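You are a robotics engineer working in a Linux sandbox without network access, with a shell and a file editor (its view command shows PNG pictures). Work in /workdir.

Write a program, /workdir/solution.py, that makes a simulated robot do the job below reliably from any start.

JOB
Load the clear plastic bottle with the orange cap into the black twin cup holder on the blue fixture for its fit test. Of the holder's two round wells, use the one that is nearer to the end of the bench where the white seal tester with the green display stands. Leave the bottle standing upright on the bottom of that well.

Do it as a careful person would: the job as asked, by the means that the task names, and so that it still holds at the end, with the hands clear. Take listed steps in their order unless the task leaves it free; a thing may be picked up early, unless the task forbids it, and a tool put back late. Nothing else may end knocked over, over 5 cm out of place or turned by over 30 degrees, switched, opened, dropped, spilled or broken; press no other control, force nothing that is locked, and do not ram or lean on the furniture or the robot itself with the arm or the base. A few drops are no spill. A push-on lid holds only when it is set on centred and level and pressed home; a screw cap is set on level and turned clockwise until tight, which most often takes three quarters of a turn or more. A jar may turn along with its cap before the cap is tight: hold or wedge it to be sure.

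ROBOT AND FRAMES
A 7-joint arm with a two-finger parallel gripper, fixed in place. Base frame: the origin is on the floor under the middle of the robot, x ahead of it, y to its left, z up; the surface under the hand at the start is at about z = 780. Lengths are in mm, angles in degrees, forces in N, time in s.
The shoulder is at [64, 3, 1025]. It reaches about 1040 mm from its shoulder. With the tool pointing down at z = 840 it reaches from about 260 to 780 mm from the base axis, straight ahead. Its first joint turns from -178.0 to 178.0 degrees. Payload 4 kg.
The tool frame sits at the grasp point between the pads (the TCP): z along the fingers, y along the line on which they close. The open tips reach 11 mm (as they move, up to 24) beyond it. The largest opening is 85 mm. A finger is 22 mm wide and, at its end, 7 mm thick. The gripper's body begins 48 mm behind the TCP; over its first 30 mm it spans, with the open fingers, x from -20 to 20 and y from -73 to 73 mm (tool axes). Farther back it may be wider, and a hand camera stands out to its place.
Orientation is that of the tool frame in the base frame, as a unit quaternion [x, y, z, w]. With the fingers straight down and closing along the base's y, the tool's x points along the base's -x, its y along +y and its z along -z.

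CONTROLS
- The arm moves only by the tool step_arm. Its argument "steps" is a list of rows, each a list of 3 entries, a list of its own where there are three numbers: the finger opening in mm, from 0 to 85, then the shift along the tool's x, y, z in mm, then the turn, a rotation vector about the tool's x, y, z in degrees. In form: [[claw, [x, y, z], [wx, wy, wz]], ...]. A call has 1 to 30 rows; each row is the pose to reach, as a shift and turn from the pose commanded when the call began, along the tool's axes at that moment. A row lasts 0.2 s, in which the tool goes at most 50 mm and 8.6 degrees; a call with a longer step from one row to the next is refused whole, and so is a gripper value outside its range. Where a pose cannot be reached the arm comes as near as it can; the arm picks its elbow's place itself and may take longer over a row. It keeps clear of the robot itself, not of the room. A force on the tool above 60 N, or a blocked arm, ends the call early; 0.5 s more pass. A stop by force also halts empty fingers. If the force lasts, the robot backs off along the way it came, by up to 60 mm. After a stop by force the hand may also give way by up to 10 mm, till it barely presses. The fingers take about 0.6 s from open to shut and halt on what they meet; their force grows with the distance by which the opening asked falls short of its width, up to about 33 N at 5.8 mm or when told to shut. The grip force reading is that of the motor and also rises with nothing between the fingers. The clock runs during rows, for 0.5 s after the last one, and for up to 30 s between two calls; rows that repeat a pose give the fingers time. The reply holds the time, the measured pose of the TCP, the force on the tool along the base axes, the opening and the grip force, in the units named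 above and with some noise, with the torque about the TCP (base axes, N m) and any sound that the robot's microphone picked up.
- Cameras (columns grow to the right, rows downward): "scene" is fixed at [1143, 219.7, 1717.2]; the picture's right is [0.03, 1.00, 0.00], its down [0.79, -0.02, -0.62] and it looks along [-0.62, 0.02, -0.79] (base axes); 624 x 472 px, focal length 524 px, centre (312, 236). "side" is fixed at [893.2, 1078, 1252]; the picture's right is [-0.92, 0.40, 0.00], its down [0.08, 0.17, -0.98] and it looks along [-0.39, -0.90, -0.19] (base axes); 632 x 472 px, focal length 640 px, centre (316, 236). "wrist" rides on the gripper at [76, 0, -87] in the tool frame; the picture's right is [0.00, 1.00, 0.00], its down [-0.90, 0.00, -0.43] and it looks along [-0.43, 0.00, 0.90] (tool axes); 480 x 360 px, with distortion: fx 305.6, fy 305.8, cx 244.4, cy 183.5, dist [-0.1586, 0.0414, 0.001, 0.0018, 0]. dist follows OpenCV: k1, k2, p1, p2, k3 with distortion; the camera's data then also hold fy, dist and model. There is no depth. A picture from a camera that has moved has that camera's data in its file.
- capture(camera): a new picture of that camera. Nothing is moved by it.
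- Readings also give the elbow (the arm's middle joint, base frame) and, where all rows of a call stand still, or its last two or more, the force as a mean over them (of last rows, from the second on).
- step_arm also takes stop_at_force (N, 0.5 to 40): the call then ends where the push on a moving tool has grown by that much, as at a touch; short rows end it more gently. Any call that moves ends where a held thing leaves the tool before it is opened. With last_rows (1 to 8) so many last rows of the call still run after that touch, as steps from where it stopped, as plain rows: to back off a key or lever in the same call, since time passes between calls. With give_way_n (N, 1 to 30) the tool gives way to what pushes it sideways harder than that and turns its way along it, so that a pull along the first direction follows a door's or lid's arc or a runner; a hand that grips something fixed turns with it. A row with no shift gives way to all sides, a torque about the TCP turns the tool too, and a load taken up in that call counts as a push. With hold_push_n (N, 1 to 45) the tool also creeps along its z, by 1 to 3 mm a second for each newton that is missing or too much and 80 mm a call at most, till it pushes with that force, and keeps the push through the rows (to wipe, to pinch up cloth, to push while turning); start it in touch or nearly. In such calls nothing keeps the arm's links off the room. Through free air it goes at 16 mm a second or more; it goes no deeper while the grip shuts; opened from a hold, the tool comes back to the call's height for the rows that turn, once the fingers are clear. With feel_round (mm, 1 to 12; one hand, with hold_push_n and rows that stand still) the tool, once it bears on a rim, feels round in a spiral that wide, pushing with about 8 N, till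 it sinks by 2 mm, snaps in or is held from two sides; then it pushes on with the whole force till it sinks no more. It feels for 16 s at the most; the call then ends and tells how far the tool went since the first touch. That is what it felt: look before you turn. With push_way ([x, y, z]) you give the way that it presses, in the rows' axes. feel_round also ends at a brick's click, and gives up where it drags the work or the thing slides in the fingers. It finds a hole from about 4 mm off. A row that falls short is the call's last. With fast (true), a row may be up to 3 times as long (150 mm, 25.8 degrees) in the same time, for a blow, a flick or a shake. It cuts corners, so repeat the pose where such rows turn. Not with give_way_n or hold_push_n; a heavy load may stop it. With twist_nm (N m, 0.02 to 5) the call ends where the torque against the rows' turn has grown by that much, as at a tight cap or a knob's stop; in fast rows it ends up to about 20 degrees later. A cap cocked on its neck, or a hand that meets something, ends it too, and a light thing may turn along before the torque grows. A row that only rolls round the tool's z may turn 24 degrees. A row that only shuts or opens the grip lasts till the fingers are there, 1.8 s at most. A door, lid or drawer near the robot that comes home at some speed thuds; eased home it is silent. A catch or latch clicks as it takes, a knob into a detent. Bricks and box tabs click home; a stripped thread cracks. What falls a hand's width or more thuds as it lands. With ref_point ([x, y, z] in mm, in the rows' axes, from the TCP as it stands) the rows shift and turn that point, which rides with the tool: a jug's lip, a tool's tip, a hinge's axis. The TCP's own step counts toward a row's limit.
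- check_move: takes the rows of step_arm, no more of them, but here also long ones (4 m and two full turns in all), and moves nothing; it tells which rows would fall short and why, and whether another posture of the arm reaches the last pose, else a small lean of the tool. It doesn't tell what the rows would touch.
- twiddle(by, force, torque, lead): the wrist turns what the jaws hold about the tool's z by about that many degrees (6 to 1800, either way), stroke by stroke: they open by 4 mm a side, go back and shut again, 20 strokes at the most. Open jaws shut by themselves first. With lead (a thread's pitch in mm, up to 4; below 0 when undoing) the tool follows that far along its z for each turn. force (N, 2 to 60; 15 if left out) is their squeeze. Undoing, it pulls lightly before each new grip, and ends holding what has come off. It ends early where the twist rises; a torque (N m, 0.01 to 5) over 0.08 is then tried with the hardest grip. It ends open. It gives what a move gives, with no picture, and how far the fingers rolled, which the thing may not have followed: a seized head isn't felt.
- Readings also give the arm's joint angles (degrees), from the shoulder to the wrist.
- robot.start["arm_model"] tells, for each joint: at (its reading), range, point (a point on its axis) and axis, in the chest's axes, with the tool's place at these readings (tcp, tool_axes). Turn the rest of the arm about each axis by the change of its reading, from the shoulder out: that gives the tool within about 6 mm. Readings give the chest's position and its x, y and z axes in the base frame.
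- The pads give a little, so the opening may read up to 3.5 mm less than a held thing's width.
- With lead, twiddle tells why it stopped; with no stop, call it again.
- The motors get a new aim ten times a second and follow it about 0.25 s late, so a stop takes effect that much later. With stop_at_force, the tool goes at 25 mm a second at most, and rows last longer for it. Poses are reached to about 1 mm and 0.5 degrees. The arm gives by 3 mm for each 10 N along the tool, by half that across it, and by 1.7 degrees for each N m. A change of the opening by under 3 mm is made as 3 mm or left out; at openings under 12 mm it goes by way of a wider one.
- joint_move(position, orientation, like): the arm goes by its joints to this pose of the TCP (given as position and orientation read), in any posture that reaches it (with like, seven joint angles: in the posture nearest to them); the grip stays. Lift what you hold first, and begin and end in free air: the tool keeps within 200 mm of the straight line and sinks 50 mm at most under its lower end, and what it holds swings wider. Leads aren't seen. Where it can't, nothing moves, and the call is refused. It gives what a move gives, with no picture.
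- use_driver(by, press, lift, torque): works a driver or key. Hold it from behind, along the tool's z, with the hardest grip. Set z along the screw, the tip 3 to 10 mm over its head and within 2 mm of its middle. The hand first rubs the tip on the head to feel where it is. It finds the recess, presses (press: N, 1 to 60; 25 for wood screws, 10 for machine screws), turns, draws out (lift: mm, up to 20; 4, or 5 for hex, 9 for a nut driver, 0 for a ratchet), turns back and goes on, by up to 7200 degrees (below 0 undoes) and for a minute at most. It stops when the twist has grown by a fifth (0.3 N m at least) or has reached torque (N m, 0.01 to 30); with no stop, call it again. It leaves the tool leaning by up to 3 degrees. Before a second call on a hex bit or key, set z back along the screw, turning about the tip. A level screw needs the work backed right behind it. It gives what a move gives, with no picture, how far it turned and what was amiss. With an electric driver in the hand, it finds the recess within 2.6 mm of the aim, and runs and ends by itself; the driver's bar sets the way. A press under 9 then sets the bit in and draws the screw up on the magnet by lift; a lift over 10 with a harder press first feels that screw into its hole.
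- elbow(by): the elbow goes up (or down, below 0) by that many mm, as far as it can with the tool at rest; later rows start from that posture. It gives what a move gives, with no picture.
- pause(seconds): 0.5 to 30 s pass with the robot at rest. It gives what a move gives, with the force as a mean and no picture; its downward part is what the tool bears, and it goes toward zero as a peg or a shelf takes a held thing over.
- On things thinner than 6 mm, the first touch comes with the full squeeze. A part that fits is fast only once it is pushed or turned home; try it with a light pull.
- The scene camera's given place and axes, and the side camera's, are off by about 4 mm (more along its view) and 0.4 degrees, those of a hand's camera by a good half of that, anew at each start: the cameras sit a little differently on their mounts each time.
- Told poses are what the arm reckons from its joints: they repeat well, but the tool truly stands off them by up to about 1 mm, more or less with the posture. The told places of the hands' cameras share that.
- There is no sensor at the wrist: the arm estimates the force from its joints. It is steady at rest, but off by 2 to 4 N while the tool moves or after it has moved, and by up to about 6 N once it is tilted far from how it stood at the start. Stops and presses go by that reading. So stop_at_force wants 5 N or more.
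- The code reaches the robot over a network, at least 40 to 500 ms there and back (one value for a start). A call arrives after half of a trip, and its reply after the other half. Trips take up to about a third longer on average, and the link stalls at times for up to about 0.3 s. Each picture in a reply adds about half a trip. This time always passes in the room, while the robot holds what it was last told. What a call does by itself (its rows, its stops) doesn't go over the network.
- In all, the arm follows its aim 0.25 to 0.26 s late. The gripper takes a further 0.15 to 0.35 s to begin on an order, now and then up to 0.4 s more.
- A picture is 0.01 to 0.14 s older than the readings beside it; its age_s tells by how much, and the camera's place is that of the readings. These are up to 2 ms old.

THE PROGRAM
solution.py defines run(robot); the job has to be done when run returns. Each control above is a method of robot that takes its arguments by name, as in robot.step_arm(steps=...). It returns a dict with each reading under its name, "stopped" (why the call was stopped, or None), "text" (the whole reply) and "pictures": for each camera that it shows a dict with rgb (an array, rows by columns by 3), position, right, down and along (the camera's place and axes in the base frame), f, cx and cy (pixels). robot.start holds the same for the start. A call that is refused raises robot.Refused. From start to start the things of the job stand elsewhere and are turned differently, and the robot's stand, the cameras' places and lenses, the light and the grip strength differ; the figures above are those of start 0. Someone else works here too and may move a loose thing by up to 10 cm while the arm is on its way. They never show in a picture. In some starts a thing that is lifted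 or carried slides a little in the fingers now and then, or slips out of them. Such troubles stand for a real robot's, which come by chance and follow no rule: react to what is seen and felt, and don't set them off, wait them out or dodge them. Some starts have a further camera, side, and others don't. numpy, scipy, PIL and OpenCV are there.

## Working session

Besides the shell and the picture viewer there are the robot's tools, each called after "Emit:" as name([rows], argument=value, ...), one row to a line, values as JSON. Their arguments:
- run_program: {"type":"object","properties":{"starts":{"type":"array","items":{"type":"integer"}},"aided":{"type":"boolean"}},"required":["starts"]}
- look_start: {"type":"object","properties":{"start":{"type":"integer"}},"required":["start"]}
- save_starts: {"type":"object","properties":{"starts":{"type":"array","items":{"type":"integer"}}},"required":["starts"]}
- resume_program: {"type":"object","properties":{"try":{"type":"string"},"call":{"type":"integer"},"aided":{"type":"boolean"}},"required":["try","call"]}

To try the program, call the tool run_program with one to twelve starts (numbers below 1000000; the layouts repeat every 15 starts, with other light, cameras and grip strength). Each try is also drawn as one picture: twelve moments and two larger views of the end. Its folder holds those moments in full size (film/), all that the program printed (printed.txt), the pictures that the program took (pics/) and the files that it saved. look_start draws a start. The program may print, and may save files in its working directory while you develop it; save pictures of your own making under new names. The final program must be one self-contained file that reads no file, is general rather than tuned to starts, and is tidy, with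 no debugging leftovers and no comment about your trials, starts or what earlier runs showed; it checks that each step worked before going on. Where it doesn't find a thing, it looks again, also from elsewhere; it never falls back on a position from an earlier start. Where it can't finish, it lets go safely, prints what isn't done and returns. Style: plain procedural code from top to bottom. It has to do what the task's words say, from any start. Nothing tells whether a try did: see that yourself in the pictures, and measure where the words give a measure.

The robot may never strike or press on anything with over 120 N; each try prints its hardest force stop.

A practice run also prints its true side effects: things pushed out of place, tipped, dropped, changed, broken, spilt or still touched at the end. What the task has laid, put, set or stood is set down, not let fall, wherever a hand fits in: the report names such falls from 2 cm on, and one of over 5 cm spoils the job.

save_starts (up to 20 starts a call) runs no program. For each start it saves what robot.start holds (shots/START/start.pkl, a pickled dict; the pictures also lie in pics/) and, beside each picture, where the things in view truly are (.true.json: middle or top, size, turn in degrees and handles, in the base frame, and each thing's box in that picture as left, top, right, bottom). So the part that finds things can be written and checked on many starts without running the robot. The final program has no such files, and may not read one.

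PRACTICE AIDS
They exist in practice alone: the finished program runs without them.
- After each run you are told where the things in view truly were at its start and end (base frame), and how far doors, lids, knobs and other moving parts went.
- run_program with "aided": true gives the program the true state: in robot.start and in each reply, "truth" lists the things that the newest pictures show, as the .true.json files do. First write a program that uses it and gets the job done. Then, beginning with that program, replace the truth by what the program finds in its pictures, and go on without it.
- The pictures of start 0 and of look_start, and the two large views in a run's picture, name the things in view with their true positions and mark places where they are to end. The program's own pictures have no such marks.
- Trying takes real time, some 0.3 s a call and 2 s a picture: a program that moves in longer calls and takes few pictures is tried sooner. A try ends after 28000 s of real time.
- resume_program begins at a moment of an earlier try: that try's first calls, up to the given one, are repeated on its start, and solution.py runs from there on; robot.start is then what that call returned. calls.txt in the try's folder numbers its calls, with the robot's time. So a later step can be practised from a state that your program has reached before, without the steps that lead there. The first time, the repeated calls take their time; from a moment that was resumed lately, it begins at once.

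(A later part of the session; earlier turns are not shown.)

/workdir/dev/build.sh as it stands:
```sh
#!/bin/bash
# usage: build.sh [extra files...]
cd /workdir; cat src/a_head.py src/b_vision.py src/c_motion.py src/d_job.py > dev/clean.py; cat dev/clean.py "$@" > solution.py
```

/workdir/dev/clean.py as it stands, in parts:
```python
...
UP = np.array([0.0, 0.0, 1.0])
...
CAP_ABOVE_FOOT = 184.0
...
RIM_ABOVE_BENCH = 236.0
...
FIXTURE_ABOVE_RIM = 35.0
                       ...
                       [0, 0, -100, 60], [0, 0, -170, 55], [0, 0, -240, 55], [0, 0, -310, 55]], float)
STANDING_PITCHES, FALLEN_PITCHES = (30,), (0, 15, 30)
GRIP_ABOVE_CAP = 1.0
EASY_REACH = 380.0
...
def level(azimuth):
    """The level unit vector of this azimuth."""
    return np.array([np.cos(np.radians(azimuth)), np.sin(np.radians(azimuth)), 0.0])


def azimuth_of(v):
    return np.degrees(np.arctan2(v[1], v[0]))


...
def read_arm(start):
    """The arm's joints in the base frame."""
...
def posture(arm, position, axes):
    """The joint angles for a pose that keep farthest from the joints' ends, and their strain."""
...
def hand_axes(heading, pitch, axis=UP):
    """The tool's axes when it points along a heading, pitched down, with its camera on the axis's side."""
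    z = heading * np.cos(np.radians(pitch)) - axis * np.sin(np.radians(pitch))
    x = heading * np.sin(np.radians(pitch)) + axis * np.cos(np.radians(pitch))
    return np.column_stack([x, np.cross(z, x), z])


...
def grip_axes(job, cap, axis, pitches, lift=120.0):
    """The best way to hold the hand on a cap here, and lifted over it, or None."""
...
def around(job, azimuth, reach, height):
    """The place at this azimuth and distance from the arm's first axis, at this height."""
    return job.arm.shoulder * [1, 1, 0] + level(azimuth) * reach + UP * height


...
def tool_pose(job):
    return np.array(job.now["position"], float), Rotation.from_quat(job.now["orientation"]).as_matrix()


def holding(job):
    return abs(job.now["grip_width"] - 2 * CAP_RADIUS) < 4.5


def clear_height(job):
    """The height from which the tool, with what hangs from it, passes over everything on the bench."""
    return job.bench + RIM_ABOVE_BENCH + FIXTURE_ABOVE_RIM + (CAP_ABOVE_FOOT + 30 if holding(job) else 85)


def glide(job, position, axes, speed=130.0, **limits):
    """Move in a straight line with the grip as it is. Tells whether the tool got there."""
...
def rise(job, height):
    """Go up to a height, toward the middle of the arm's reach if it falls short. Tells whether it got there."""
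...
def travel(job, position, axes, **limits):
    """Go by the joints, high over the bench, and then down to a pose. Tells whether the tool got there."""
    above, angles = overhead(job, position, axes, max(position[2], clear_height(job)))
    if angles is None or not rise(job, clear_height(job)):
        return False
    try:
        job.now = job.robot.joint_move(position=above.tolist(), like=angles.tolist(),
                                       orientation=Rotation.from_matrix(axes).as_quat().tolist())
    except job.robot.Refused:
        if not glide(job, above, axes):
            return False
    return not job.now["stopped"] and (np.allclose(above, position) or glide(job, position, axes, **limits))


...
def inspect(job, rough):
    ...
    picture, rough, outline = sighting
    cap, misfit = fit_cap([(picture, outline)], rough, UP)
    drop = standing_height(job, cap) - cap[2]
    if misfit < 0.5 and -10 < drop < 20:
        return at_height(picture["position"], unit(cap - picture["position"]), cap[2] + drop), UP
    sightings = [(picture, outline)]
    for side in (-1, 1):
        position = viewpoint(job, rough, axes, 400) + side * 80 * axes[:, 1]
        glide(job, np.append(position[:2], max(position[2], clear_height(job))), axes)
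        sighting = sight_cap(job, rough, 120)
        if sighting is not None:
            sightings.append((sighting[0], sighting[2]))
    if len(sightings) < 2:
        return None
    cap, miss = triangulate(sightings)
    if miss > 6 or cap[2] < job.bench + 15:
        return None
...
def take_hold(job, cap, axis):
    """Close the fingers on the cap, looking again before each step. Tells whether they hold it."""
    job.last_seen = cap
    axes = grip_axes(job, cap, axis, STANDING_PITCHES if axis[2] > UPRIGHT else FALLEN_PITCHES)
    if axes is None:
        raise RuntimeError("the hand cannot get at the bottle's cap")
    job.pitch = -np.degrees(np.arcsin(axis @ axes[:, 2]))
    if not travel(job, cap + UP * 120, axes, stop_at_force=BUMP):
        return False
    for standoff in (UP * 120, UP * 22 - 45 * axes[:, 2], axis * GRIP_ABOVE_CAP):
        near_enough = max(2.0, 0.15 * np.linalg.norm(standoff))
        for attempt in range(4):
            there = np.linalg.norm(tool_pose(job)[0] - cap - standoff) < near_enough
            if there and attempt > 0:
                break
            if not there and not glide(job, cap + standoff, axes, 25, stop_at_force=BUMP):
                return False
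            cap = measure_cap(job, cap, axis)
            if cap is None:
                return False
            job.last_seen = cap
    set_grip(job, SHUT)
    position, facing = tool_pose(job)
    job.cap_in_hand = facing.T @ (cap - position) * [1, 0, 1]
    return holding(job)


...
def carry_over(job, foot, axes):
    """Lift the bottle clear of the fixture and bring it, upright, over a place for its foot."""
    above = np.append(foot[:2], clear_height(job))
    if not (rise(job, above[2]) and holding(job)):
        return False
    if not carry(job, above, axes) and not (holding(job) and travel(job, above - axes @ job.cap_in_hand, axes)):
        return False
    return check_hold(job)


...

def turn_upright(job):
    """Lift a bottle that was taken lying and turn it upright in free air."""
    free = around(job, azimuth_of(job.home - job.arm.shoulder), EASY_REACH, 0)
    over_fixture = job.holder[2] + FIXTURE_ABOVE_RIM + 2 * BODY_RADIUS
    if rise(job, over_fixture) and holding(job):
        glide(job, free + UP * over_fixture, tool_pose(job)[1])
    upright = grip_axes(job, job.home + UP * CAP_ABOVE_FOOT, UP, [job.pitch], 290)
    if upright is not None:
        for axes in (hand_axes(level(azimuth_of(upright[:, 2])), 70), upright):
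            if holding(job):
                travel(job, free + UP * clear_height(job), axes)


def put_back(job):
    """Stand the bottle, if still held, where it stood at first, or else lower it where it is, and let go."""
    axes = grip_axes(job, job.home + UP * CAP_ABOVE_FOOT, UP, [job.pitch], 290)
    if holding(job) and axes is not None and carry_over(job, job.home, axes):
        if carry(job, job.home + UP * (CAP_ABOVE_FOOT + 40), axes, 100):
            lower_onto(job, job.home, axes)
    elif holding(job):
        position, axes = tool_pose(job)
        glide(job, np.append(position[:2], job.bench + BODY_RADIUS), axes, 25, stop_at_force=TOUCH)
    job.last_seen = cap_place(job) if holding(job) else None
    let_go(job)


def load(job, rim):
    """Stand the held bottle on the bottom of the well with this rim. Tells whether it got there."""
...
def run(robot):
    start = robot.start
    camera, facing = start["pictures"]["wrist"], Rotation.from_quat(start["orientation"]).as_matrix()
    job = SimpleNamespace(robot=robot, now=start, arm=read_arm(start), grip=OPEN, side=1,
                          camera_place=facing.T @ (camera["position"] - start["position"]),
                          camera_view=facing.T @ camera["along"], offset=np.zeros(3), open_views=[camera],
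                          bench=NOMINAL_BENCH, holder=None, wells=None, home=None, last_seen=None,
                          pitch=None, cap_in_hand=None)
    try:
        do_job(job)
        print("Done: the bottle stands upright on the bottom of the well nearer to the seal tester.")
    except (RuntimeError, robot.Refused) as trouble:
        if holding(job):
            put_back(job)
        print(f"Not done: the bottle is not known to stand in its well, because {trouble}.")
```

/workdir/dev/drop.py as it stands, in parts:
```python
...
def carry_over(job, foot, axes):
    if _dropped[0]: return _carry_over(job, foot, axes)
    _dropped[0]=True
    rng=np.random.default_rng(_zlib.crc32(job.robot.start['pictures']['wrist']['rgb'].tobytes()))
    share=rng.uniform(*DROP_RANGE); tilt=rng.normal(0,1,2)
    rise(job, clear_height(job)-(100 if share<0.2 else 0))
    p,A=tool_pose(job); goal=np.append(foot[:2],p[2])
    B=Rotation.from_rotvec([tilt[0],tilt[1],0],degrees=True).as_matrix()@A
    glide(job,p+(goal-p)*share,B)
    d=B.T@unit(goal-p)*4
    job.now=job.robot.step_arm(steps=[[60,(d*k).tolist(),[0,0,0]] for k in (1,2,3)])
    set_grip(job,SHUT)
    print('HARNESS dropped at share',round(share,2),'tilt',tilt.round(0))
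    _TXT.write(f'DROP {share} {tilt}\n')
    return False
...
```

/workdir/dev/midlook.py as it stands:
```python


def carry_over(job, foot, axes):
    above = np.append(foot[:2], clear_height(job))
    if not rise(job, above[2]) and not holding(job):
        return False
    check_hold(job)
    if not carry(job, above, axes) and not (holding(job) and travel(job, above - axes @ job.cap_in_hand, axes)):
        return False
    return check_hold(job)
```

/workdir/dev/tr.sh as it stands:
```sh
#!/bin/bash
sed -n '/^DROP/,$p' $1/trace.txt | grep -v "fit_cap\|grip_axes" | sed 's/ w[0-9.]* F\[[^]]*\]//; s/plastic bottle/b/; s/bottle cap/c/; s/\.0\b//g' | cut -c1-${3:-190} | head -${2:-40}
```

Emit:
run_program(starts=[0,6,11,14], aided=true)

```text
start 0: the program ran to its end; ended at 126 s after 51 calls; force stops 0; side effects: none; picture: runs/019_start0/film.png
truly, at the start (base frame, mm): plastic bottle middle [456.0, 544.0, 875.0], turned -162.0 degrees; front cup well top [820.0, 112.0, 936.0], turned -129.0 degrees; clamp lever middle [624.0, 55.0, 954.0], turned to 0.0 degrees (shut 0.0, open 75.0); front hold-down finger middle [696.0, 30.0, 1019.0], turned to 0.0 degrees (shut 0.0, open 80.0); black star knob middle [669.0, 73.0, 960.0], turned to 0.0 degrees (shut 0.0, open 270.0); brass thumb screw middle [636.0, 47.0, 921.0], turned to 0.0 degrees (shut 0.0, open 360.0); front probe tip middle [725.0, 96.0, 1004.0], slid to 3.2 (shut 0.0, open 4.0)
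truly, at the end (base frame, mm): plastic bottle middle [819.0, 111.0, 1032.0], turned 159.0 degrees; front cup well top [820.0, 112.0, 936.0], turned -129.0 degrees; bottle cap middle [818.0, 111.0, 1121.0], turned 159.0 degrees; front hold-down finger middle [696.0, 30.0, 1019.0], turned to 0.0 degrees (shut 0.0, open 80.0); front probe tip middle [725.0, 96.0, 1004.0], slid to 3.4 (shut 0.0, open 4.0); twin cup holder middle [815.0, 57.0, 969.0], turned -129.0 degrees; left probe tip middle [814.0, 179.0, 1008.0], slid to 2.9 (shut 0.0, open 4.0); black star knob middle [669.0, 73.0, 960.0], turned to 0.0 degrees (shut 0.0, open 270.0); rear hold-down finger middle [900.0, 12.0, 1020.0], turned to -0.0 degrees (shut 0.0, open 80.0); clamp lever middle [624.0, 55.0, 954.0], turned to 0.0 degrees (shut 0.0, open 75.0); rear steel lock screw middle [905.0, -44.0, 964.0], turned to 0.0 degrees (shut 0.0, open 180.0)
truly, parts that move: clamp lever turns from 0 (shut) to 75 (open) degrees: 0 at the start, 0 to 0 on the way, 0 at the end; front hold-down finger turns from 0 (shut) to 80 (open) degrees: 0 at the start, 0 to 0 on the way, 0 at the end; black star knob turns from 0 (shut) to 270 (open) degrees: 0 at the start, 0 to 0 on the way, 0 at the end; brass thumb screw turns from 0 (shut) to 360 (open) degrees: 0 at the start, 0 to 0 on the way, 0 at the end; front probe tip slides from 0 (shut) to 4 (open) mm: 3.2 at the start, 3.2 to 3.4 on the way, 3.4 at the end; left probe tip slides from 0 (shut) to 4 (open) mm: 3 at the start, 2.9 to 3 on the way, 2.9 at the end; rear hold-down finger turns from 0 (shut) to 80 (open) degrees: -0 at the start, -0 to -0 on the way, -0 at the end; rear steel lock screw turns from 0 (shut) to 180 (open) degrees: 0 at the start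, 0 to 0 on the way, 0 at the end
HARNESS dropped at share 0.16 tilt [0. 0.]
Done: the bottle stands upright on the bottom of the well nearer to the seal tester.

start 6: the program ran to its end; ended at 117 s after 49 calls; force stops 0; side effects: none; picture: runs/019_start6/film.png
truly, at the start (base frame, mm): plastic bottle middle [372.0, 142.0, 875.0], turned 129.0 degrees; front cup well top [820.0, 62.0, 936.0], turned -129.0 degrees; bottle cap middle [372.0, 142.0, 965.0], turned 129.0 degrees; clamp lever middle [624.0, 5.0, 954.0], turned to 0.0 degrees (shut 0.0, open 75.0); front hold-down finger middle [696.0, -20.0, 1019.0], turned to 0.0 degrees (shut 0.0, open 80.0); brass thumb screw middle [636.0, -3.0, 921.0], turned to 0.0 degrees (shut 0.0, open 360.0); black star knob middle [669.0, 23.0, 960.0], turned to 0.0 degrees (shut 0.0, open 270.0); front probe tip middle [725.0, 46.0, 1004.0], slid to 3.2 (shut 0.0, open 4.0); hex key middle [385.0, -210.0, 782.0], turned -70.0 degrees
truly, at the end (base frame, mm): plastic bottle middle [820.0, 60.0, 1032.0], turned 76.0 degrees; front cup well top [820.0, 62.0, 936.0], turned -129.0 degrees; bottle cap middle [820.0, 60.0, 1121.0], turned 76.0 degrees; front hold-down finger middle [696.0, -20.0, 1019.0], turned to 0.0 degrees (shut 0.0, open 80.0); front probe tip middle [725.0, 46.0, 1004.0], slid to 3.4 (shut 0.0, open 4.0); twin cup holder middle [815.0, 7.0, 969.0], turned -129.0 degrees; left probe tip middle [814.0, 129.0, 1008.0], slid to 2.9 (shut 0.0, open 4.0); black star knob middle [669.0, 23.0, 960.0], turned to 0.0 degrees (shut 0.0, open 270.0); rear hold-down finger middle [900.0, -38.0, 1020.0], turned to -0.0 degrees (shut 0.0, open 80.0); clamp lever middle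 [624.0, 5.0, 954.0], turned to 0.0 degrees (shut 0.0, open 75.0); rear steel lock screw middle [905.0, -94.0, 964.0], turned to 0.0 degrees (shut 0.0, open 180.0)
truly, parts that move: clamp lever turns from 0 (shut) to 75 (open) degrees: 0 at the start, 0 to 0 on the way, 0 at the end; front hold-down finger turns from 0 (shut) to 80 (open) degrees: 0 at the start, 0 to 0 on the way, 0 at the end; brass thumb screw turns from 0 (shut) to 360 (open) degrees: 0 at the start, 0 to 0 on the way, 0 at the end; black star knob turns from 0 (shut) to 270 (open) degrees: 0 at the start, 0 to 0 on the way, 0 at the end; front probe tip slides from 0 (shut) to 4 (open) mm: 3.2 at the start, 3.2 to 3.4 on the way, 3.4 at the end; left probe tip slides from 0 (shut) to 4 (open) mm: 3 at the start, 2.9 to 3 on the way, 2.9 at the end; rear hold-down finger turns from 0 (shut) to 80 (open) degrees: -0 at the start, -0 to -0 on the way, -0 at the end; rear steel lock screw turns from 0 (shut) to 180 (open) degrees: 0 at the start, 0 to 0 on the way, 0 at the end
HARNESS dropped at share 0.19 tilt [-1.  2.]
Done: the bottle stands upright on the bottom of the well nearer to the seal tester.

start 11: the program ran to its end; ended at 189 s after 84 calls; force stops 0; side effects: none; picture: runs/019_start11/film.png
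truly, at the start (base frame, mm): plastic bottle middle [363.0, 424.0, 875.0], turned -124.0 degrees; front cup well top [820.0, 62.0, 936.0], turned -129.0 degrees; clamp lever middle [624.0, 5.0, 954.0], turned to 0.0 degrees (shut 0.0, open 75.0); black star knob middle [669.0, 23.0, 960.0], turned to 0.0 degrees (shut 0.0, open 270.0); bottle cap middle [363.0, 424.0, 965.0], turned -124.0 degrees; brass thumb screw middle [636.0, -3.0, 921.0], turned to 0.0 degrees (shut 0.0, open 360.0); front hold-down finger middle [696.0, -20.0, 1019.0], turned to 0.0 degrees (shut 0.0, open 80.0); front probe tip middle [725.0, 46.0, 1004.0], slid to 3.2 (shut 0.0, open 4.0)
truly, at the end (base frame, mm): plastic bottle middle [820.0, 61.0, 1032.0], turned 79.0 degrees; front cup well top [820.0, 62.0, 936.0], turned -129.0 degrees; bottle cap middle [820.0, 61.0, 1121.0], turned 79.0 degrees; front hold-down finger middle [696.0, -20.0, 1019.0], turned to 0.0 degrees (shut 0.0, open 80.0); front probe tip middle [725.0, 46.0, 1004.0], slid to 3.4 (shut 0.0, open 4.0); twin cup holder middle [815.0, 7.0, 969.0], turned -129.0 degrees; left probe tip middle [814.0, 129.0, 1008.0], slid to 2.9 (shut 0.0, open 4.0); black star knob middle [669.0, 23.0, 960.0], turned to 0.0 degrees (shut 0.0, open 270.0); rear hold-down finger middle [900.0, -38.0, 1020.0], turned to -0.0 degrees (shut 0.0, open 80.0); clamp lever middle [624.0, 5.0, 954.0], turned to 0.0 degrees (shut 0.0, open 75.0); rear steel lock screw middle [905.0, -94.0, 964.0], turned to 0.0 degrees (shut 0.0, open 180.0)
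truly, parts that move: clamp lever turns from 0 (shut) to 75 (open) degrees: 0 at the start, 0 to 0 on the way, 0 at the end; black star knob turns from 0 (shut) to 270 (open) degrees: 0 at the start, 0 to 0 on the way, 0 at the end; brass thumb screw turns from 0 (shut) to 360 (open) degrees: 0 at the start, 0 to 0 on the way, 0 at the end; front hold-down finger turns from 0 (shut) to 80 (open) degrees: 0 at the start, 0 to 0 on the way, 0 at the end; front probe tip slides from 0 (shut) to 4 (open) mm: 3.2 at the start, 3.2 to 3.4 on the way, 3.4 at the end; left probe tip slides from 0 (shut) to 4 (open) mm: 3 at the start, 2.9 to 3 on the way, 2.9 at the end; rear hold-down finger turns from 0 (shut) to 80 (open) degrees: -0 at the start, -0 to -0 on the way, -0 at the end; rear steel lock screw turns from 0 (shut) to 180 (open) degrees: 0 at the start, 0 to 0 on the way, 0 at the end
HARNESS dropped at share 0.57 tilt [-2. -1.]
Done: the bottle stands upright on the bottom of the well nearer to the seal tester.

start 14: the program ran to its end; ended at 113 s after 49 calls; force stops 0; side effects: none; picture: runs/019_start14/film.png
truly, at the start (base frame, mm): plastic bottle middle [439.0, 344.0, 875.0], turned 8.0 degrees; bottle cap middle [439.0, 344.0, 965.0], turned 8.0 degrees
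truly, at the end (base frame, mm): plastic bottle middle [819.0, 62.0, 1032.0], turned -27.0 degrees; bottle cap middle [819.0, 62.0, 1121.0], turned -27.0 degrees; front hold-down finger middle [696.0, -20.0, 1019.0], turned to 0.0 degrees (shut 0.0, open 80.0); front probe tip middle [725.0, 46.0, 1004.0], slid to 3.4 (shut 0.0, open 4.0); twin cup holder middle [815.0, 7.0, 969.0], turned -129.0 degrees; left probe tip middle [814.0, 129.0, 1008.0], slid to 2.9 (shut 0.0, open 4.0); black star knob middle [669.0, 24.0, 960.0], turned to 0.0 degrees (shut 0.0, open 270.0); rear hold-down finger middle [900.0, -38.0, 1020.0], turned to -0.0 degrees (shut 0.0, open 80.0); clamp lever middle [624.0, 5.0, 954.0], turned to 0.0 degrees (shut 0.0, open 75.0); rear steel lock screw middle [905.0, -94.0, 964.0], turned to 0.0 degrees (shut 0.0, open 180.0)
truly, parts that move: front hold-down finger turns from 0 (shut) to 80 (open) degrees: 0 at the start, 0 to 0 on the way, 0 at the end; clamp lever turns from 0 (shut) to 75 (open) degrees: 0 at the start, 0 to 0 on the way, 0 at the end; black star knob turns from 0 (shut) to 270 (open) degrees: 0 at the start, 0 to 0 on the way, 0 at the end; front probe tip slides from 0 (shut) to 4 (open) mm: 3.2 at the start, 3.2 to 3.4 on the way, 3.4 at the end; left probe tip slides from 0 (shut) to 4 (open) mm: 3 at the start, 2.9 to 3 on the way, 2.9 at the end; rear hold-down finger turns from 0 (shut) to 80 (open) degrees: -0 at the start, -0 to -0 on the way, -0 at the end; brass thumb screw turns from 0 (shut) to 360 (open) degrees: 0 at the start, 0 to 0 on the way, 0 at the end; rear steel lock screw turns from 0 (shut) to 180 (open) degrees: 0 at the start, 0 to 0 on the way, 0 at the end
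HARNESS dropped at share 0.28 tilt [-1. -1.]
Done: the bottle stands upright on the bottom of the well nearer to the seal tester.
```

```bash
cd /workdir && dev/tr.sh runs/019_start11 200 150 | grep -v "look \|measure_cap" | head -48
```

```text
DROP 0.5678183192202173 [-1.76593529 -0.90305858]
load([820.3, 62.2, 1016.8]) -> False
 set_grip(85.00) -> None @61.2 [632.2, 211.2, 1266.5] q[-4, 45, 7, 25, -67, 109, 78]  
 glide([636.6, 151.9, 1333.5],[-0.06, 0.85, -0.53],70) -> False @62.8 [633, 185.5, 1293.8] q[-7, 53, 5, 3, -72, 116, 65]  
put_back() -> None
 likely_caps(pic) -> ([479.8, 168.1, 964.8])
  travel([389.3, 132.3, 1217.8],[0.6, 0.24, -0.77]) -> True @68.7 [388.9, 132.3, 1217.7] q[20, -22, -1, 105, -1, 57, 1]  
  glide([308.5, 214.9, 1136.8],[0.6, 0.24, -0.77]) -> True @71.1 [308.5, 214.4, 1136.3] q[14, -26, -26, 119, 2, 47, -21]  
  glide([368, 66.3, 1136.8],[0.6, 0.24, -0.77]) -> True @73.6 [368.7, 66.5, 1136.9] q[26, -29, 14, 122, 0, 46, 10]  
  triangulate() -> ([431.9, 177, 820.4],0.45)
  fallen_axis() -> ([-0.98, -0.18, 0],1.87)
 inspect([479.8, 168.1, 964.8]) -> ([431.9, 177, 820.4],[-0.98, -0.18, 0])
find_bottle() -> ([431.9, 177, 820.4],[-0.98, -0.18, 0])
  glide([431.9, 177, 940.4],[0.03, -0.17, -0.98]) -> True @90.8 [432.1, 177.2, 939.7] q[30, 23, -3, 99, 12, 62, 151]  
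 travel([431.9, 177, 940.4],[0.03, -0.17, -0.98]) -> True @90.8 [432.1, 177.2, 939.7] q[30, 23, -3, 99, 12, 62, 151]  
 glide([424.6, 183.8, 895.4],[0.03, -0.17, -0.98],25) -> True @93.9 [423.7, 184.2, 895.4] q[31, 26, -4, 104, 13, 55, 149]  
 glide([425.8, 176.1, 824.8],[0.03, -0.17, -0.98],25) -> True @98.1 [426.9, 175.7, 825.1] q[32, 33, -1, 109, 15, 43, 146]  
 glide([427.4, 175.6, 820],[0.03, -0.17, -0.98],25) -> True @99.6 [426.3, 175.8, 819.6] q[31, 34, -1, 109, 14, 42, 147]  
 set_grip(0.00) -> None @102.3 [426.6, 175.7, 819.9] q[31, 34, -1, 109, 15, 42, 147]  
take_hold([431.9, 177, 820.4],[-0.98, -0.18, 0]) -> True
 glide([426.6, 175.7, 1124.8],[0.03, -0.17, -0.99]) -> True @105.6 [426.6, 176.1, 1125.8] q[29, 15, -5, 75, 10, 94, 157]  
 glide([280.9, 309.1, 1124.8],[0.03, -0.17, -0.99]) -> True @108 [279.7, 309.3, 1123.1] q[51, 15, -12, 76, 9, 97, 128]  
  glide([279.7, 309.3, 1265.8],[0.03, -0.17, -0.99]) -> False @110.5 [280.2, 308.8, 1232] q[62, 17, 5, 53, 6, 118, 135]  
  glide([280, 309.7, 1265.8],[0.03, -0.17, -0.99]) -> False @111.5 [278.4, 307.2, 1239.8] q[69, 16, 15, 53, 4, 117, 138]  
 travel([280.9, 309.1, 1265.8],[-0.14, 0.31, -0.94]) -> False @111.5 [278.4, 307.2, 1239.8] q[69, 16, 15, 53, 4, 117, 138]  
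  glide([278.4, 307.2, 1265.8],[0.05, -0.15, -0.99]) -> False @112.4 [278.5, 307.4, 1243.8] q[74, 16, 23, 52, 1, 118, 140]  
REFUSED like [4, 12, 0, 111, -79, 107, 125] it found no way there; nothing moved
  glide([280.9, 309.1, 1265.8],[-0.41, 0.91, 0]) -> False @114.1 [277.7, 306, 1243.6] q[60, 15, 6, 52, 2, 118, 134]  
 travel([280.9, 309.1, 1265.8],[-0.41, 0.91, 0]) -> False @114.1 [277.7, 306, 1243.6] q[60, 15, 6, 52, 2, 118, 134]  
turn_upright() -> None
  glide([277.7, 306, 1265.8],[-0, -0.1, -0.99]) -> False @115.1 [277.4, 306.2, 1244.9] q[64, 15, 11, 52, 0, 118, 136]  
  glide([363, 423.6, 1267.6],[-0.41, 0.91, 0],130.00) -> False @116.6 [280.9, 309.1, 1246] q[45, 16, -14, 50, 2, 118, 128]  
   glide([280.9, 309.1, 1265.8],[-0.06, -0.05, -1]) -> False @117.5 [280.7, 309.1, 1247.4] q[49, 16, -7, 51, 0, 117, 130]  
  travel([363, 423.6, 1267.6],[-0.41, 0.91, 0]) -> True @122.7 [362.9, 423.4, 1267.7] q[16, 24, -3, 92, -86, 95, 117]  
  check_hold() -> True inhand [-1.8, -0, 0.3]
 carry_over([362.9, 423.9, 780.8],[-0.41, 0.91, 0]) -> True
 glide([363, 423.6, 1006.6],[-0.41, 0.91, 0],100) -> True @126.7 [362.5, 423.5, 1005.9] q[17, 51, -2, 105, -84, 92, 156]  
  glide([363, 423.6, 973.6],[-0.41, 0.91, 0],25) -> True @128.9 [362.7, 423.8, 973.8] q[18, 55, -1, 105, -84, 92, 159]  
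  glide([363, 423.6, 958.6],[-0.41, 0.91, 0],8) -> False @131.1 [362.5, 423.7, 967.5] q[17, 56, -1, 105, -84, 91, 160] stopped in row 8: the force on 
  check_hold() -> True inhand [-2.3, -0, 0.6]
 lower_onto([362.9, 423.9, 780.8],[-0.41, 0.91, 0]) -> True
 set_grip(85.00) -> None @133 [363.5, 423.3, 967.3] q[17, 56, -1, 105, -84, 91, 160]  
 glide([392.2, 359.5, 997.3],[-0.41, 0.91, 0],70) -> True @135.1 [391.9, 359.1, 997.6] q[10, 52, 1, 103, -77, 97, 156]  
put_back() -> None
   glide([391.9, 359.1, 1136.8],[-0.41, 0.91, 0]) -> True @137.2 [391.8, 359.3, 1136.4] q[10, 36, 0, 100, -79, 100, 138]  
  travel([305.5, 345.3, 1218.1],[0.37, 0.52, -0.77]) -> True @144.9 [305.5, 345.8, 1217.9] q[52, -12, -2, 98, -1, 54, 1]  
 inspect([362.2, 424.3, 965.2]) -> ([360.2, 428.8, 964.8],[0, 0, 1])
find_bottle() -> ([360.2, 428.8, 964.8],[0, 0, 1])
```

View /workdir/runs/019_start11/film.png

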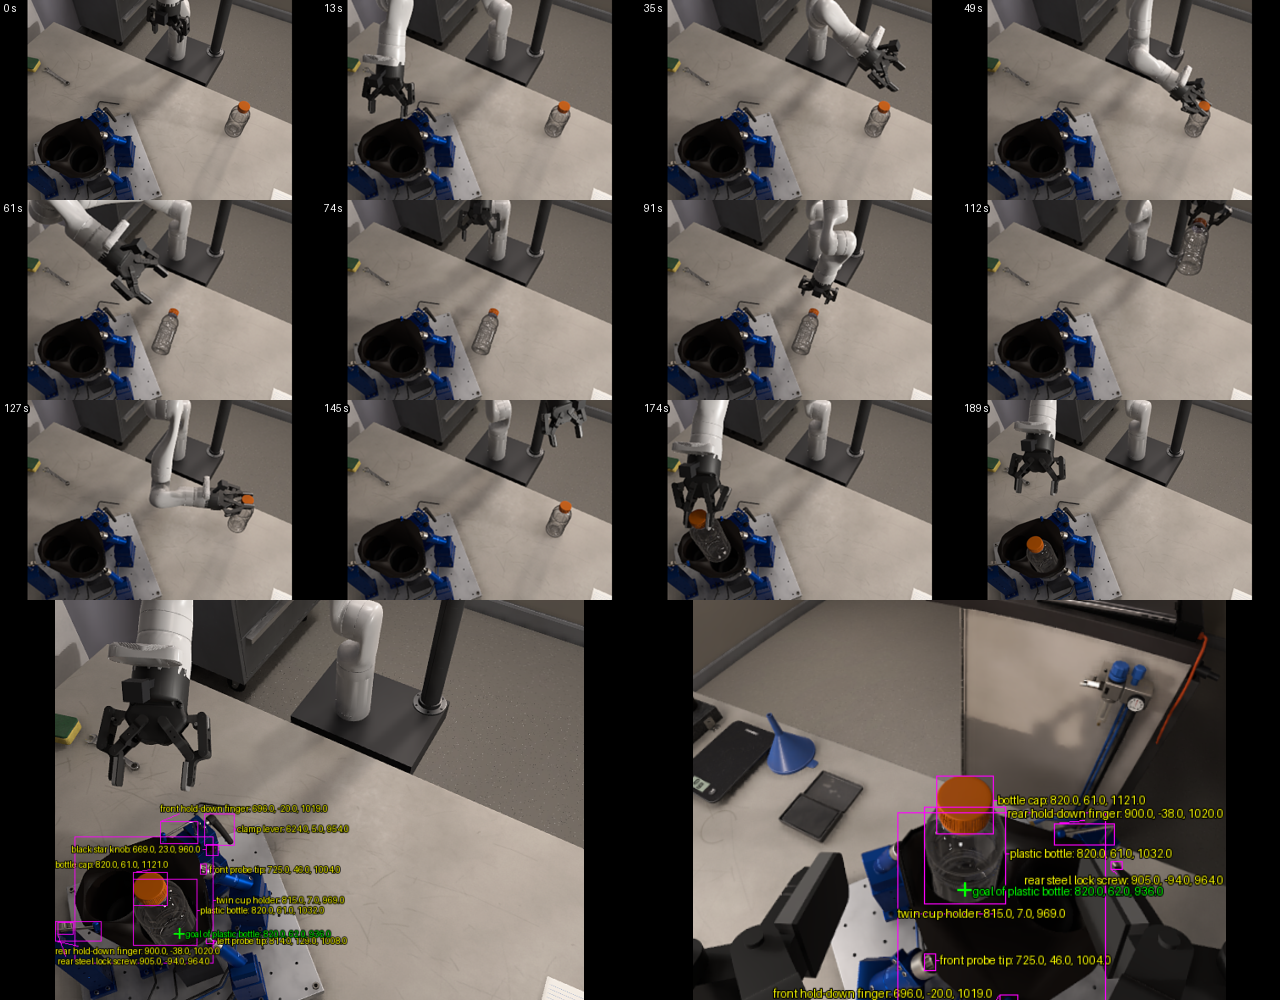

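```bash
cd /workdir && python3 - <<'E'
def sub(path, old, new):
    s=open(path).read(); assert s.count(old)==1,(path,old[:60],s.count(old)); open(path,'w').write(s.replace(old,new))
M,J='src/c_motion.py','src/d_job.py'
sub(M,'''def clear_height(job):
    """The height from which the tool, with what hangs from it, passes over everything on the bench."""
    return job.bench + RIM_ABOVE_BENCH + FIXTURE_ABOVE_RIM + (CAP_ABOVE_FOOT + 30 if holding(job) else 85)
''','''def clear_height(job, axes):
    """The height from which the tool, turned like this and with what it holds, passes over the fixture."""
    uprightness = max(axes[2] @ job.axis_in_hand, 0) if holding(job) else 0
    return job.bench + RIM_ABOVE_BENCH + FIXTURE_ABOVE_RIM + np.interp(uprightness, [0, 1], [85, CAP_ABOVE_FOOT + 30])
''')
sub(M,'''max(position[2], clear_height(job)))
    if angles is None or not rise(job, clear_height(job)):''','''max(position[2], clear_height(job, axes)))
    if angles is None or not rise(job, clear_height(job, tool_pose(job)[1])):''')
sub(J,'max(position[2], clear_height(job))), axes)','max(position[2], clear_height(job, axes))), axes)')
sub(J,'''    job.pitch = -np.degrees(np.arcsin(axis @ axes[:, 2]))
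''','''    job.axis_in_hand = axes.T @ axis
''')
sub(J,'''    above = np.append(foot[:2], clear_height(job))
    if not (rise(job, above[2]) and holding(job)):''','''    above = np.append(foot[:2], clear_height(job, axes))
    if not (rise(job, clear_height(job, tool_pose(job)[1])) and holding(job)):''')
s=open(J).read()
a=s.index('def turn_upright'); b=s.index('def put_back')
s=s[:a]+'''def home_axes(job):
    """The tool's axes with which the bottle, as it is held, stands where it stood at first, or None."""
    return grip_axes(job, job.home + UP * CAP_ABOVE_FOOT, UP, [-np.degrees(np.arcsin(job.axis_in_hand[2]))], 290)


def turn_upright(job):
    """Lift a bottle that was taken lying and turn it upright in free air."""
    lying, upright, azimuth = tool_pose(job)[1], home_axes(job), azimuth_of(job.home - job.arm.shoulder)
    if upright is None or not (rise(job, clear_height(job, lying)) and holding(job)):
        return
    glide(job, around(job, azimuth, EASY_REACH, clear_height(job, lying) + 50), lying)
    for axes in (hand_axes(level(azimuth_of(upright[:, 2])), 70), upright):
        if holding(job):
            travel(job, around(job, azimuth, EASY_REACH, clear_height(job, axes)), axes)


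'''+s[b:]
open(J,'w').write(s)
sub(J,'''    axes = grip_axes(job, job.home + UP * CAP_ABOVE_FOOT, UP, [job.pitch], 290)
    if holding(job) and axes''','''    axes = home_axes(job)
    if holding(job) and axes''')
sub(J,'pitch=None, cap_in_hand=None)','cap_in_hand=None, axis_in_hand=None)')
E
grep -n "job.pitch\|clear_height(job)" src/*.py; sed -i 's/clear_height(job)/clear_height(job,axes)/' dev/drop.py dev/midlook.py
dev/build.sh; awk 'length>120{print FILENAME": "FNR": "length}' solution.py
cat > dev/test_turn.py <<'E'
import sys,pickle; sys.path.insert(0,'dev')
from clean import *
st=pickle.load(open('shots/0/start.pkl','rb'))
job=SimpleNamespace(arm=read_arm(st),bench=780.,holder=np.array([826,13,1016.]),side=1,now={'grip_width':41})
for h in [(456,544),(372,236),(329,333),(444,99),(395,123),(329,198),(372,142),(294,350),(421,157),(363,424),(250,224),(439,344)]:
    job.home=np.array([*h,780.]); out=[]
    for p in (0,15,30):
        job.axis_in_hand=np.array([np.cos(np.radians(p)),0,-np.sin(np.radians(p))])
        up=home_axes(job)
        if up is None: out.append('none'); continue
        az=azimuth_of(job.home-job.arm.shoulder); r=[round(azimuth_of(up[:,2])-az)]
        for axes in (hand_axes(level(azimuth_of(up[:, 2])), 70), up):
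            z=clear_height(job,axes); q=posture(job.arm,around(job,az,380,z),axes)[0]
            r.append((round(z),None if q is None else round(q[5])))
        out.append(r)
    print(h,out)
E
python3 dev/test_turn.py
```

```text
(456, 544) [[50, (1180, 86), (1265, 101)], [30, (1210, 85), (1265, 78)], [20, (1235, 87), (1265, 61)]]
(372, 236) [[40, (1180, 83), (1265, 94)], [60, (1210, 95), (1265, 102)], [60, (1235, 99), (1265, 99)]]
(329, 333) [[40, (1180, 83), (1265, 94)], [60, (1210, 95), (1265, 102)], [60, (1235, 99), (1265, 99)]]
(444, 99) [[40, (1180, 83), (1265, 94)], [60, (1210, 95), (1265, 102)], [60, (1235, 99), (1265, 99)]]
(395, 123) [[50, (1180, 86), (1265, 101)], [60, (1210, 95), (1265, 102)], [60, (1235, 99), (1265, 99)]]
(329, 198) [[50, (1180, 86), (1265, 101)], [70, (1210, 99), (1265, 109)], [60, (1235, 99), (1265, 99)]]
(372, 142) [[50, (1180, 86), (1265, 101)], [70, (1210, 99), (1265, 109)], [60, (1235, 99), (1265, 99)]]
(294, 350) [[40, (1180, 83), (1265, 94)], [60, (1210, 95), (1265, 102)], [60, (1235, 99), (1265, 99)]]
(421, 157) [[40, (1180, 83), (1265, 94)], [60, (1210, 95), (1265, 102)], [60, (1235, 99), (1265, 99)]]
(363, 424) [[60, (1180, 90), (1265, 107)], [60, (1210, 95), (1265, 102)], [40, (1235, 92), (1265, 84)]]
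(250, 224) [[80, (1180, 97), (1265, 106)], [60, (1210, 95), (1265, 102)], [70, (1235, 103), (1265, 106)]]
(439, 344) [[60, (1180, 90), (1265, 107)], [60, (1210, 95), (1265, 102)], [40, (1235, 92), (1265, 84)]]
```

```bash
cd /workdir && sed -i 's/^DROP_RANGE=.*/DROP_RANGE=(0.3,0.55)/; s/tilt=rng.normal(0,1,2)/tilt=rng.normal(0,3,2)/' dev/drop.py && dev/build.sh dev/trace.py dev/drop.py
```

```text
(no output)
```

Emit:
run_program(starts=[11,0,14,8], aided=true)

```text
start 11: the program ran to its end; ended at 73 s after 35 calls; force stops 0; side effects: bottle tipped; bottle was dropped, not set down; picture: runs/020_start11/film.png
truly, at the start (base frame, mm): plastic bottle middle [363.0, 424.0, 875.0], turned -124.0 degrees; front cup well top [820.0, 62.0, 936.0], turned -129.0 degrees; clamp lever middle [624.0, 5.0, 954.0], turned to 0.0 degrees (shut 0.0, open 75.0); black star knob middle [669.0, 23.0, 960.0], turned to 0.0 degrees (shut 0.0, open 270.0); bottle cap middle [363.0, 424.0, 965.0], turned -124.0 degrees; brass thumb screw middle [636.0, -3.0, 921.0], turned to 0.0 degrees (shut 0.0, open 360.0); front hold-down finger middle [696.0, -20.0, 1019.0], turned to 0.0 degrees (shut 0.0, open 80.0); front probe tip middle [725.0, 46.0, 1004.0], slid to 3.2 (shut 0.0, open 4.0)
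truly, at the end (base frame, mm): plastic bottle middle [555.0, 549.0, 816.0], turned 109.0 degrees; front cup well top [820.0, 62.0, 936.0], turned -129.0 degrees; bottle cap middle [640.0, 577.0, 818.0], turned 109.0 degrees; left probe tip middle [814.0, 129.0, 1008.0], slid to 3.0 (shut 0.0, open 4.0); bottle cap middle [650.0, 860.0, 1000.0], turned -60.0 degrees; rubber stamp middle [700.0, 720.0, 819.0], turned -90.0 degrees; front probe tip middle [725.0, 46.0, 1004.0], slid to 3.2 (shut 0.0, open 4.0); ink pad middle [910.0, 420.0, 788.0], turned -90.0 degrees; bench scale tare button middle [824.0, 665.0, 799.0], slid to -0.0 (shut 0.0, open 2.0); test card middle [550.0, 710.0, 781.0], turned -86.0 degrees
truly, parts that move: clamp lever turns from 0 (shut) to 75 (open) degrees: 0 at the start, 0 to 0 on the way, 0 at the end; black star knob turns from 0 (shut) to 270 (open) degrees: 0 at the start, 0 to 0 on the way, 0 at the end; brass thumb screw turns from 0 (shut) to 360 (open) degrees: 0 at the start, 0 to 0 on the way, 0 at the end; front hold-down finger turns from 0 (shut) to 80 (open) degrees: 0 at the start, 0 to 0 on the way, 0 at the end; front probe tip slides from 0 (shut) to 4 (open) mm: 3.2 at the start, 3.2 to 3.2 on the way, 3.2 at the end; left probe tip slides from 0 (shut) to 4 (open) mm: 3 at the start, 3 to 3 on the way, 3 at the end; rear hold-down finger turns from 0 (shut) to 80 (open) degrees: -0 at the start, -0 to -0 on the way, -0 at the end; rear steel lock screw turns from 0 (shut) to 180 (open) degrees: 0 at the start, 0 to 0 on the way, 0 at the end
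HARNESS dropped at share 0.53 tilt [-5. -3.]
Not done: the bottle is not known to stand in its well, because the hand cannot get at the bottle's cap.

start 0: the program ran to its end; ended at 102 s after 49 calls; force stops 0; side effects: bottle tipped; bottle was dropped, not set down; picture: runs/020_start0/film.png
truly, at the start (base frame, mm): plastic bottle middle [456.0, 544.0, 875.0], turned -162.0 degrees; front cup well top [820.0, 112.0, 936.0], turned -129.0 degrees; clamp lever middle [624.0, 55.0, 954.0], turned to 0.0 degrees (shut 0.0, open 75.0); front hold-down finger middle [696.0, 30.0, 1019.0], turned to 0.0 degrees (shut 0.0, open 80.0); black star knob middle [669.0, 73.0, 960.0], turned to 0.0 degrees (shut 0.0, open 270.0); brass thumb screw middle [636.0, 47.0, 921.0], turned to 0.0 degrees (shut 0.0, open 360.0); front probe tip middle [725.0, 96.0, 1004.0], slid to 3.2 (shut 0.0, open 4.0)
truly, at the end (base frame, mm): plastic bottle middle [329.0, 790.0, 36.0], turned -138.0 degrees; front cup well top [820.0, 112.0, 936.0], turned -129.0 degrees; front hold-down finger middle [696.0, 30.0, 1019.0], turned to 0.0 degrees (shut 0.0, open 80.0); clamp lever middle [624.0, 55.0, 954.0], turned to 0.0 degrees (shut 0.0, open 75.0); black star knob middle [669.0, 73.0, 960.0], turned to 0.0 degrees (shut 0.0, open 270.0); front probe tip middle [725.0, 96.0, 1004.0], slid to 3.2 (shut 0.0, open 4.0)
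truly, parts that move: clamp lever turns from 0 (shut) to 75 (open) degrees: 0 at the start, 0 to 0 on the way, 0 at the end; front hold-down finger turns from 0 (shut) to 80 (open) degrees: 0 at the start, 0 to 0 on the way, 0 at the end; black star knob turns from 0 (shut) to 270 (open) degrees: 0 at the start, 0 to 0 on the way, 0 at the end; brass thumb screw turns from 0 (shut) to 360 (open) degrees: 0 at the start, 0 to 0 on the way, 0 at the end; front probe tip slides from 0 (shut) to 4 (open) mm: 3.2 at the start, 3.2 to 3.2 on the way, 3.2 at the end; left probe tip slides from 0 (shut) to 4 (open) mm: 3 at the start, 3 to 3 on the way, 3 at the end; rear hold-down finger turns from 0 (shut) to 80 (open) degrees: -0 at the start, -0 to -0 on the way, -0 at the end; rear steel lock screw turns from 0 (shut) to 180 (open) degrees: 0 at the start, 0 to 0 on the way, 0 at the end
HARNESS dropped at share 0.4 tilt [-6.  3.]
Not done: the bottle is not known to stand in its well, because the bottle was not found within reach.

start 14: the program ran to its end; ended at 113 s after 49 calls; force stops 0; side effects: none; picture: runs/020_start14/film.png
truly, at the start (base frame, mm): plastic bottle middle [439.0, 344.0, 875.0], turned 8.0 degrees; bottle cap middle [439.0, 344.0, 965.0], turned 8.0 degrees
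truly, at the end (base frame, mm): plastic bottle middle [821.0, 61.0, 1032.0], turned -11.0 degrees; bottle cap middle [820.0, 61.0, 1121.0], turned -11.0 degrees; front probe tip middle [725.0, 46.0, 1004.0], slid to 3.4 (shut 0.0, open 4.0); front hold-down finger middle [696.0, -20.0, 1019.0], turned to 0.0 degrees (shut 0.0, open 80.0); left probe tip middle [814.0, 129.0, 1008.0], slid to 2.9 (shut 0.0, open 4.0); twin cup holder middle [815.0, 7.0, 969.0], turned -129.0 degrees; black star knob middle [669.0, 24.0, 960.0], turned to 0.0 degrees (shut 0.0, open 270.0); clamp lever middle [624.0, 5.0, 954.0], turned to 0.0 degrees (shut 0.0, open 75.0); rear hold-down finger middle [900.0, -38.0, 1020.0], turned to -0.0 degrees (shut 0.0, open 80.0); rear steel lock screw middle [905.0, -94.0, 964.0], turned to 0.0 degrees (shut 0.0, open 180.0)
truly, parts that move: front hold-down finger turns from 0 (shut) to 80 (open) degrees: 0 at the start, 0 to 0 on the way, 0 at the end; clamp lever turns from 0 (shut) to 75 (open) degrees: 0 at the start, 0 to 0 on the way, 0 at the end; black star knob turns from 0 (shut) to 270 (open) degrees: 0 at the start, 0 to 0 on the way, 0 at the end; front probe tip slides from 0 (shut) to 4 (open) mm: 3.2 at the start, 3.2 to 3.4 on the way, 3.4 at the end; left probe tip slides from 0 (shut) to 4 (open) mm: 3 at the start, 2.9 to 3 on the way, 2.9 at the end; rear hold-down finger turns from 0 (shut) to 80 (open) degrees: -0 at the start, -0 to -0 on the way, -0 at the end; brass thumb screw turns from 0 (shut) to 360 (open) degrees: 0 at the start, 0 to 0 on the way, 0 at the end; rear steel lock screw turns from 0 (shut) to 180 (open) degrees: 0 at the start, 0 to 0 on the way, 0 at the end
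HARNESS dropped at share 0.39 tilt [-3. -2.]
Done: the bottle stands upright on the bottom of the well nearer to the seal tester.

start 8: the program ran to its end; ended at 68 s after 35 calls; force stops 0; side effects: bottle tipped; bottle was dropped, not set down; picture: runs/020_start8/film.png
truly, at the start (base frame, mm): plastic bottle middle [294.0, 350.0, 875.0], turned 77.0 degrees; front cup well top [820.0, 62.0, 936.0], turned -129.0 degrees; clamp lever middle [624.0, 5.0, 954.0], turned to 0.0 degrees (shut 0.0, open 75.0); front hold-down finger middle [696.0, -20.0, 1019.0], turned to 0.0 degrees (shut 0.0, open 80.0); brass thumb screw middle [636.0, -3.0, 921.0], turned to 0.0 degrees (shut 0.0, open 360.0); black star knob middle [669.0, 23.0, 960.0], turned to 0.0 degrees (shut 0.0, open 270.0); front probe tip middle [725.0, 46.0, 1004.0], slid to 3.2 (shut 0.0, open 4.0); bottle cap middle [294.0, 350.0, 965.0], turned 77.0 degrees
truly, at the end (base frame, mm): plastic bottle middle [624.0, 278.0, 816.0], turned 107.0 degrees; front cup well top [820.0, 62.0, 936.0], turned -129.0 degrees; front probe tip middle [725.0, 46.0, 1004.0], slid to 3.2 (shut 0.0, open 4.0); left probe tip middle [814.0, 129.0, 1008.0], slid to 3.0 (shut 0.0, open 4.0); black star knob middle [669.0, 23.0, 960.0], turned to 0.0 degrees (shut 0.0, open 270.0); front hold-down finger middle [696.0, -20.0, 1019.0], turned to 0.0 degrees (shut 0.0, open 80.0); clamp lever middle [624.0, 5.0, 954.0], turned to 0.0 degrees (shut 0.0, open 75.0); twin cup holder middle [815.0, 7.0, 969.0], turned -129.0 degrees; bottle cap middle [710.0, 306.0, 818.0], turned 107.0 degrees; rear hold-down finger middle [900.0, -38.0, 1020.0], turned to -0.0 degrees (shut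 0.0, open 80.0); rear steel lock screw middle [905.0, -94.0, 964.0], turned to 0.0 degrees (shut 0.0, open 180.0)
truly, parts that move: clamp lever turns from 0 (shut) to 75 (open) degrees: 0 at the start, 0 to 0 on the way, 0 at the end; front hold-down finger turns from 0 (shut) to 80 (open) degrees: 0 at the start, 0 to 0 on the way, 0 at the end; brass thumb screw turns from 0 (shut) to 360 (open) degrees: 0 at the start, 0 to 0 on the way, 0 at the end; black star knob turns from 0 (shut) to 270 (open) degrees: 0 at the start, 0 to 0 on the way, 0 at the end; front probe tip slides from 0 (shut) to 4 (open) mm: 3.2 at the start, 3.2 to 3.2 on the way, 3.2 at the end; left probe tip slides from 0 (shut) to 4 (open) mm: 3 at the start, 3 to 3 on the way, 3 at the end; rear hold-down finger turns from 0 (shut) to 80 (open) degrees: -0 at the start, -0 to -0 on the way, -0 at the end; rear steel lock screw turns from 0 (shut) to 180 (open) degrees: 0 at the start, 0 to 0 on the way, 0 at the end
HARNESS dropped at share 0.38 tilt [ 1. -7.]
Not done: the bottle is not known to stand in its well, because the hand cannot get at the bottle's cap.
```

```bash
cd /workdir && sed -i 's/STANDING_PITCHES, FALLEN_PITCHES = (30,), (0, 15, 30)/STANDING_PITCHES, FALLEN_PITCHES = (30,), (0, 15, 30, -20)/' src/a_head.py && dev/build.sh && sed -i 's/for p in (0,15,30):/for p in (-20,):/' dev/test_turn.py && python3 dev/test_turn.py && cat > dev/test_reach.py <<'E'
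import sys,pickle,time; sys.path.insert(0,'dev')
from clean import *
st=pickle.load(open('shots/0/start.pkl','rb'))
job=SimpleNamespace(arm=read_arm(st),bench=780.,holder=np.array([826,13,1016.]),side=1)
for cap in [(710,306),(640,577),(600,500),(560,350),(450,600),(400,200),(560,150)]:
    cap=np.array([*cap,818.]); az=azimuth_of(cap-job.arm.shoulder); row=[]; t=time.time()
    for rel in (0,-25,45,-45,90,-90,135,180):
        ax=level(az+rel); a=grip_axes(job,cap,ax,FALLEN_PITCHES)
        row.append(None if a is None else round(-np.degrees(np.arcsin(ax@a[:,2]))))
    print(cap[:2],round(np.linalg.norm((cap-job.arm.shoulder)[:2])),row,round((time.time()-t)/8,1))
E
python3 dev/test_reach.py
```

```text
(456, 544) [[50, (1136, 78), (1265, 99)]]
(372, 236) [[50, (1136, 78), (1265, 99)]]
(329, 333) [[40, (1136, 75), (1265, 108)]]
(444, 99) [[50, (1136, 78), (1265, 99)]]
(395, 123) [[50, (1136, 78), (1265, 99)]]
(329, 198) [[50, (1136, 78), (1265, 99)]]
(372, 142) [[50, (1136, 78), (1265, 99)]]
(294, 350) [[50, (1136, 78), (1265, 99)]]
(421, 157) [[50, (1136, 78), (1265, 99)]]
(363, 424) [[30, (1136, 72), (1265, None)]]
(250, 224) [[60, (1136, 82), (1265, 101)]]
(439, 344) [[30, (1136, 72), (1265, None)]]
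[710. 306.] 718 [-20, -20, 0, -20, 15, -20, 15, 30] 0.5
[640. 577.] 818 [None, -20, -20, -20, None, None, 15, 30] 1.4
[600. 500.] 736 [-20, 0, 0, 0, 0, 0, 15, 30] 0.5
[560. 350.] 610 [0, 0, 0, 0, 0, 0, 0, 15] 0.0
[450. 600.] 716 [-20, 0, 0, 0, 0, 0, 15, 30] 0.5
[400. 200.] 394 [0, 0, 0, 0, 0, 0, 0, 0] 0.0
[560. 150.] 522 [-20, -20, 0, -20, 30, -20, 15, 15] 0.0
```

```bash
cd /workdir && dev/build.sh dev/trace.py dev/drop.py
```

```text
(no output)
```

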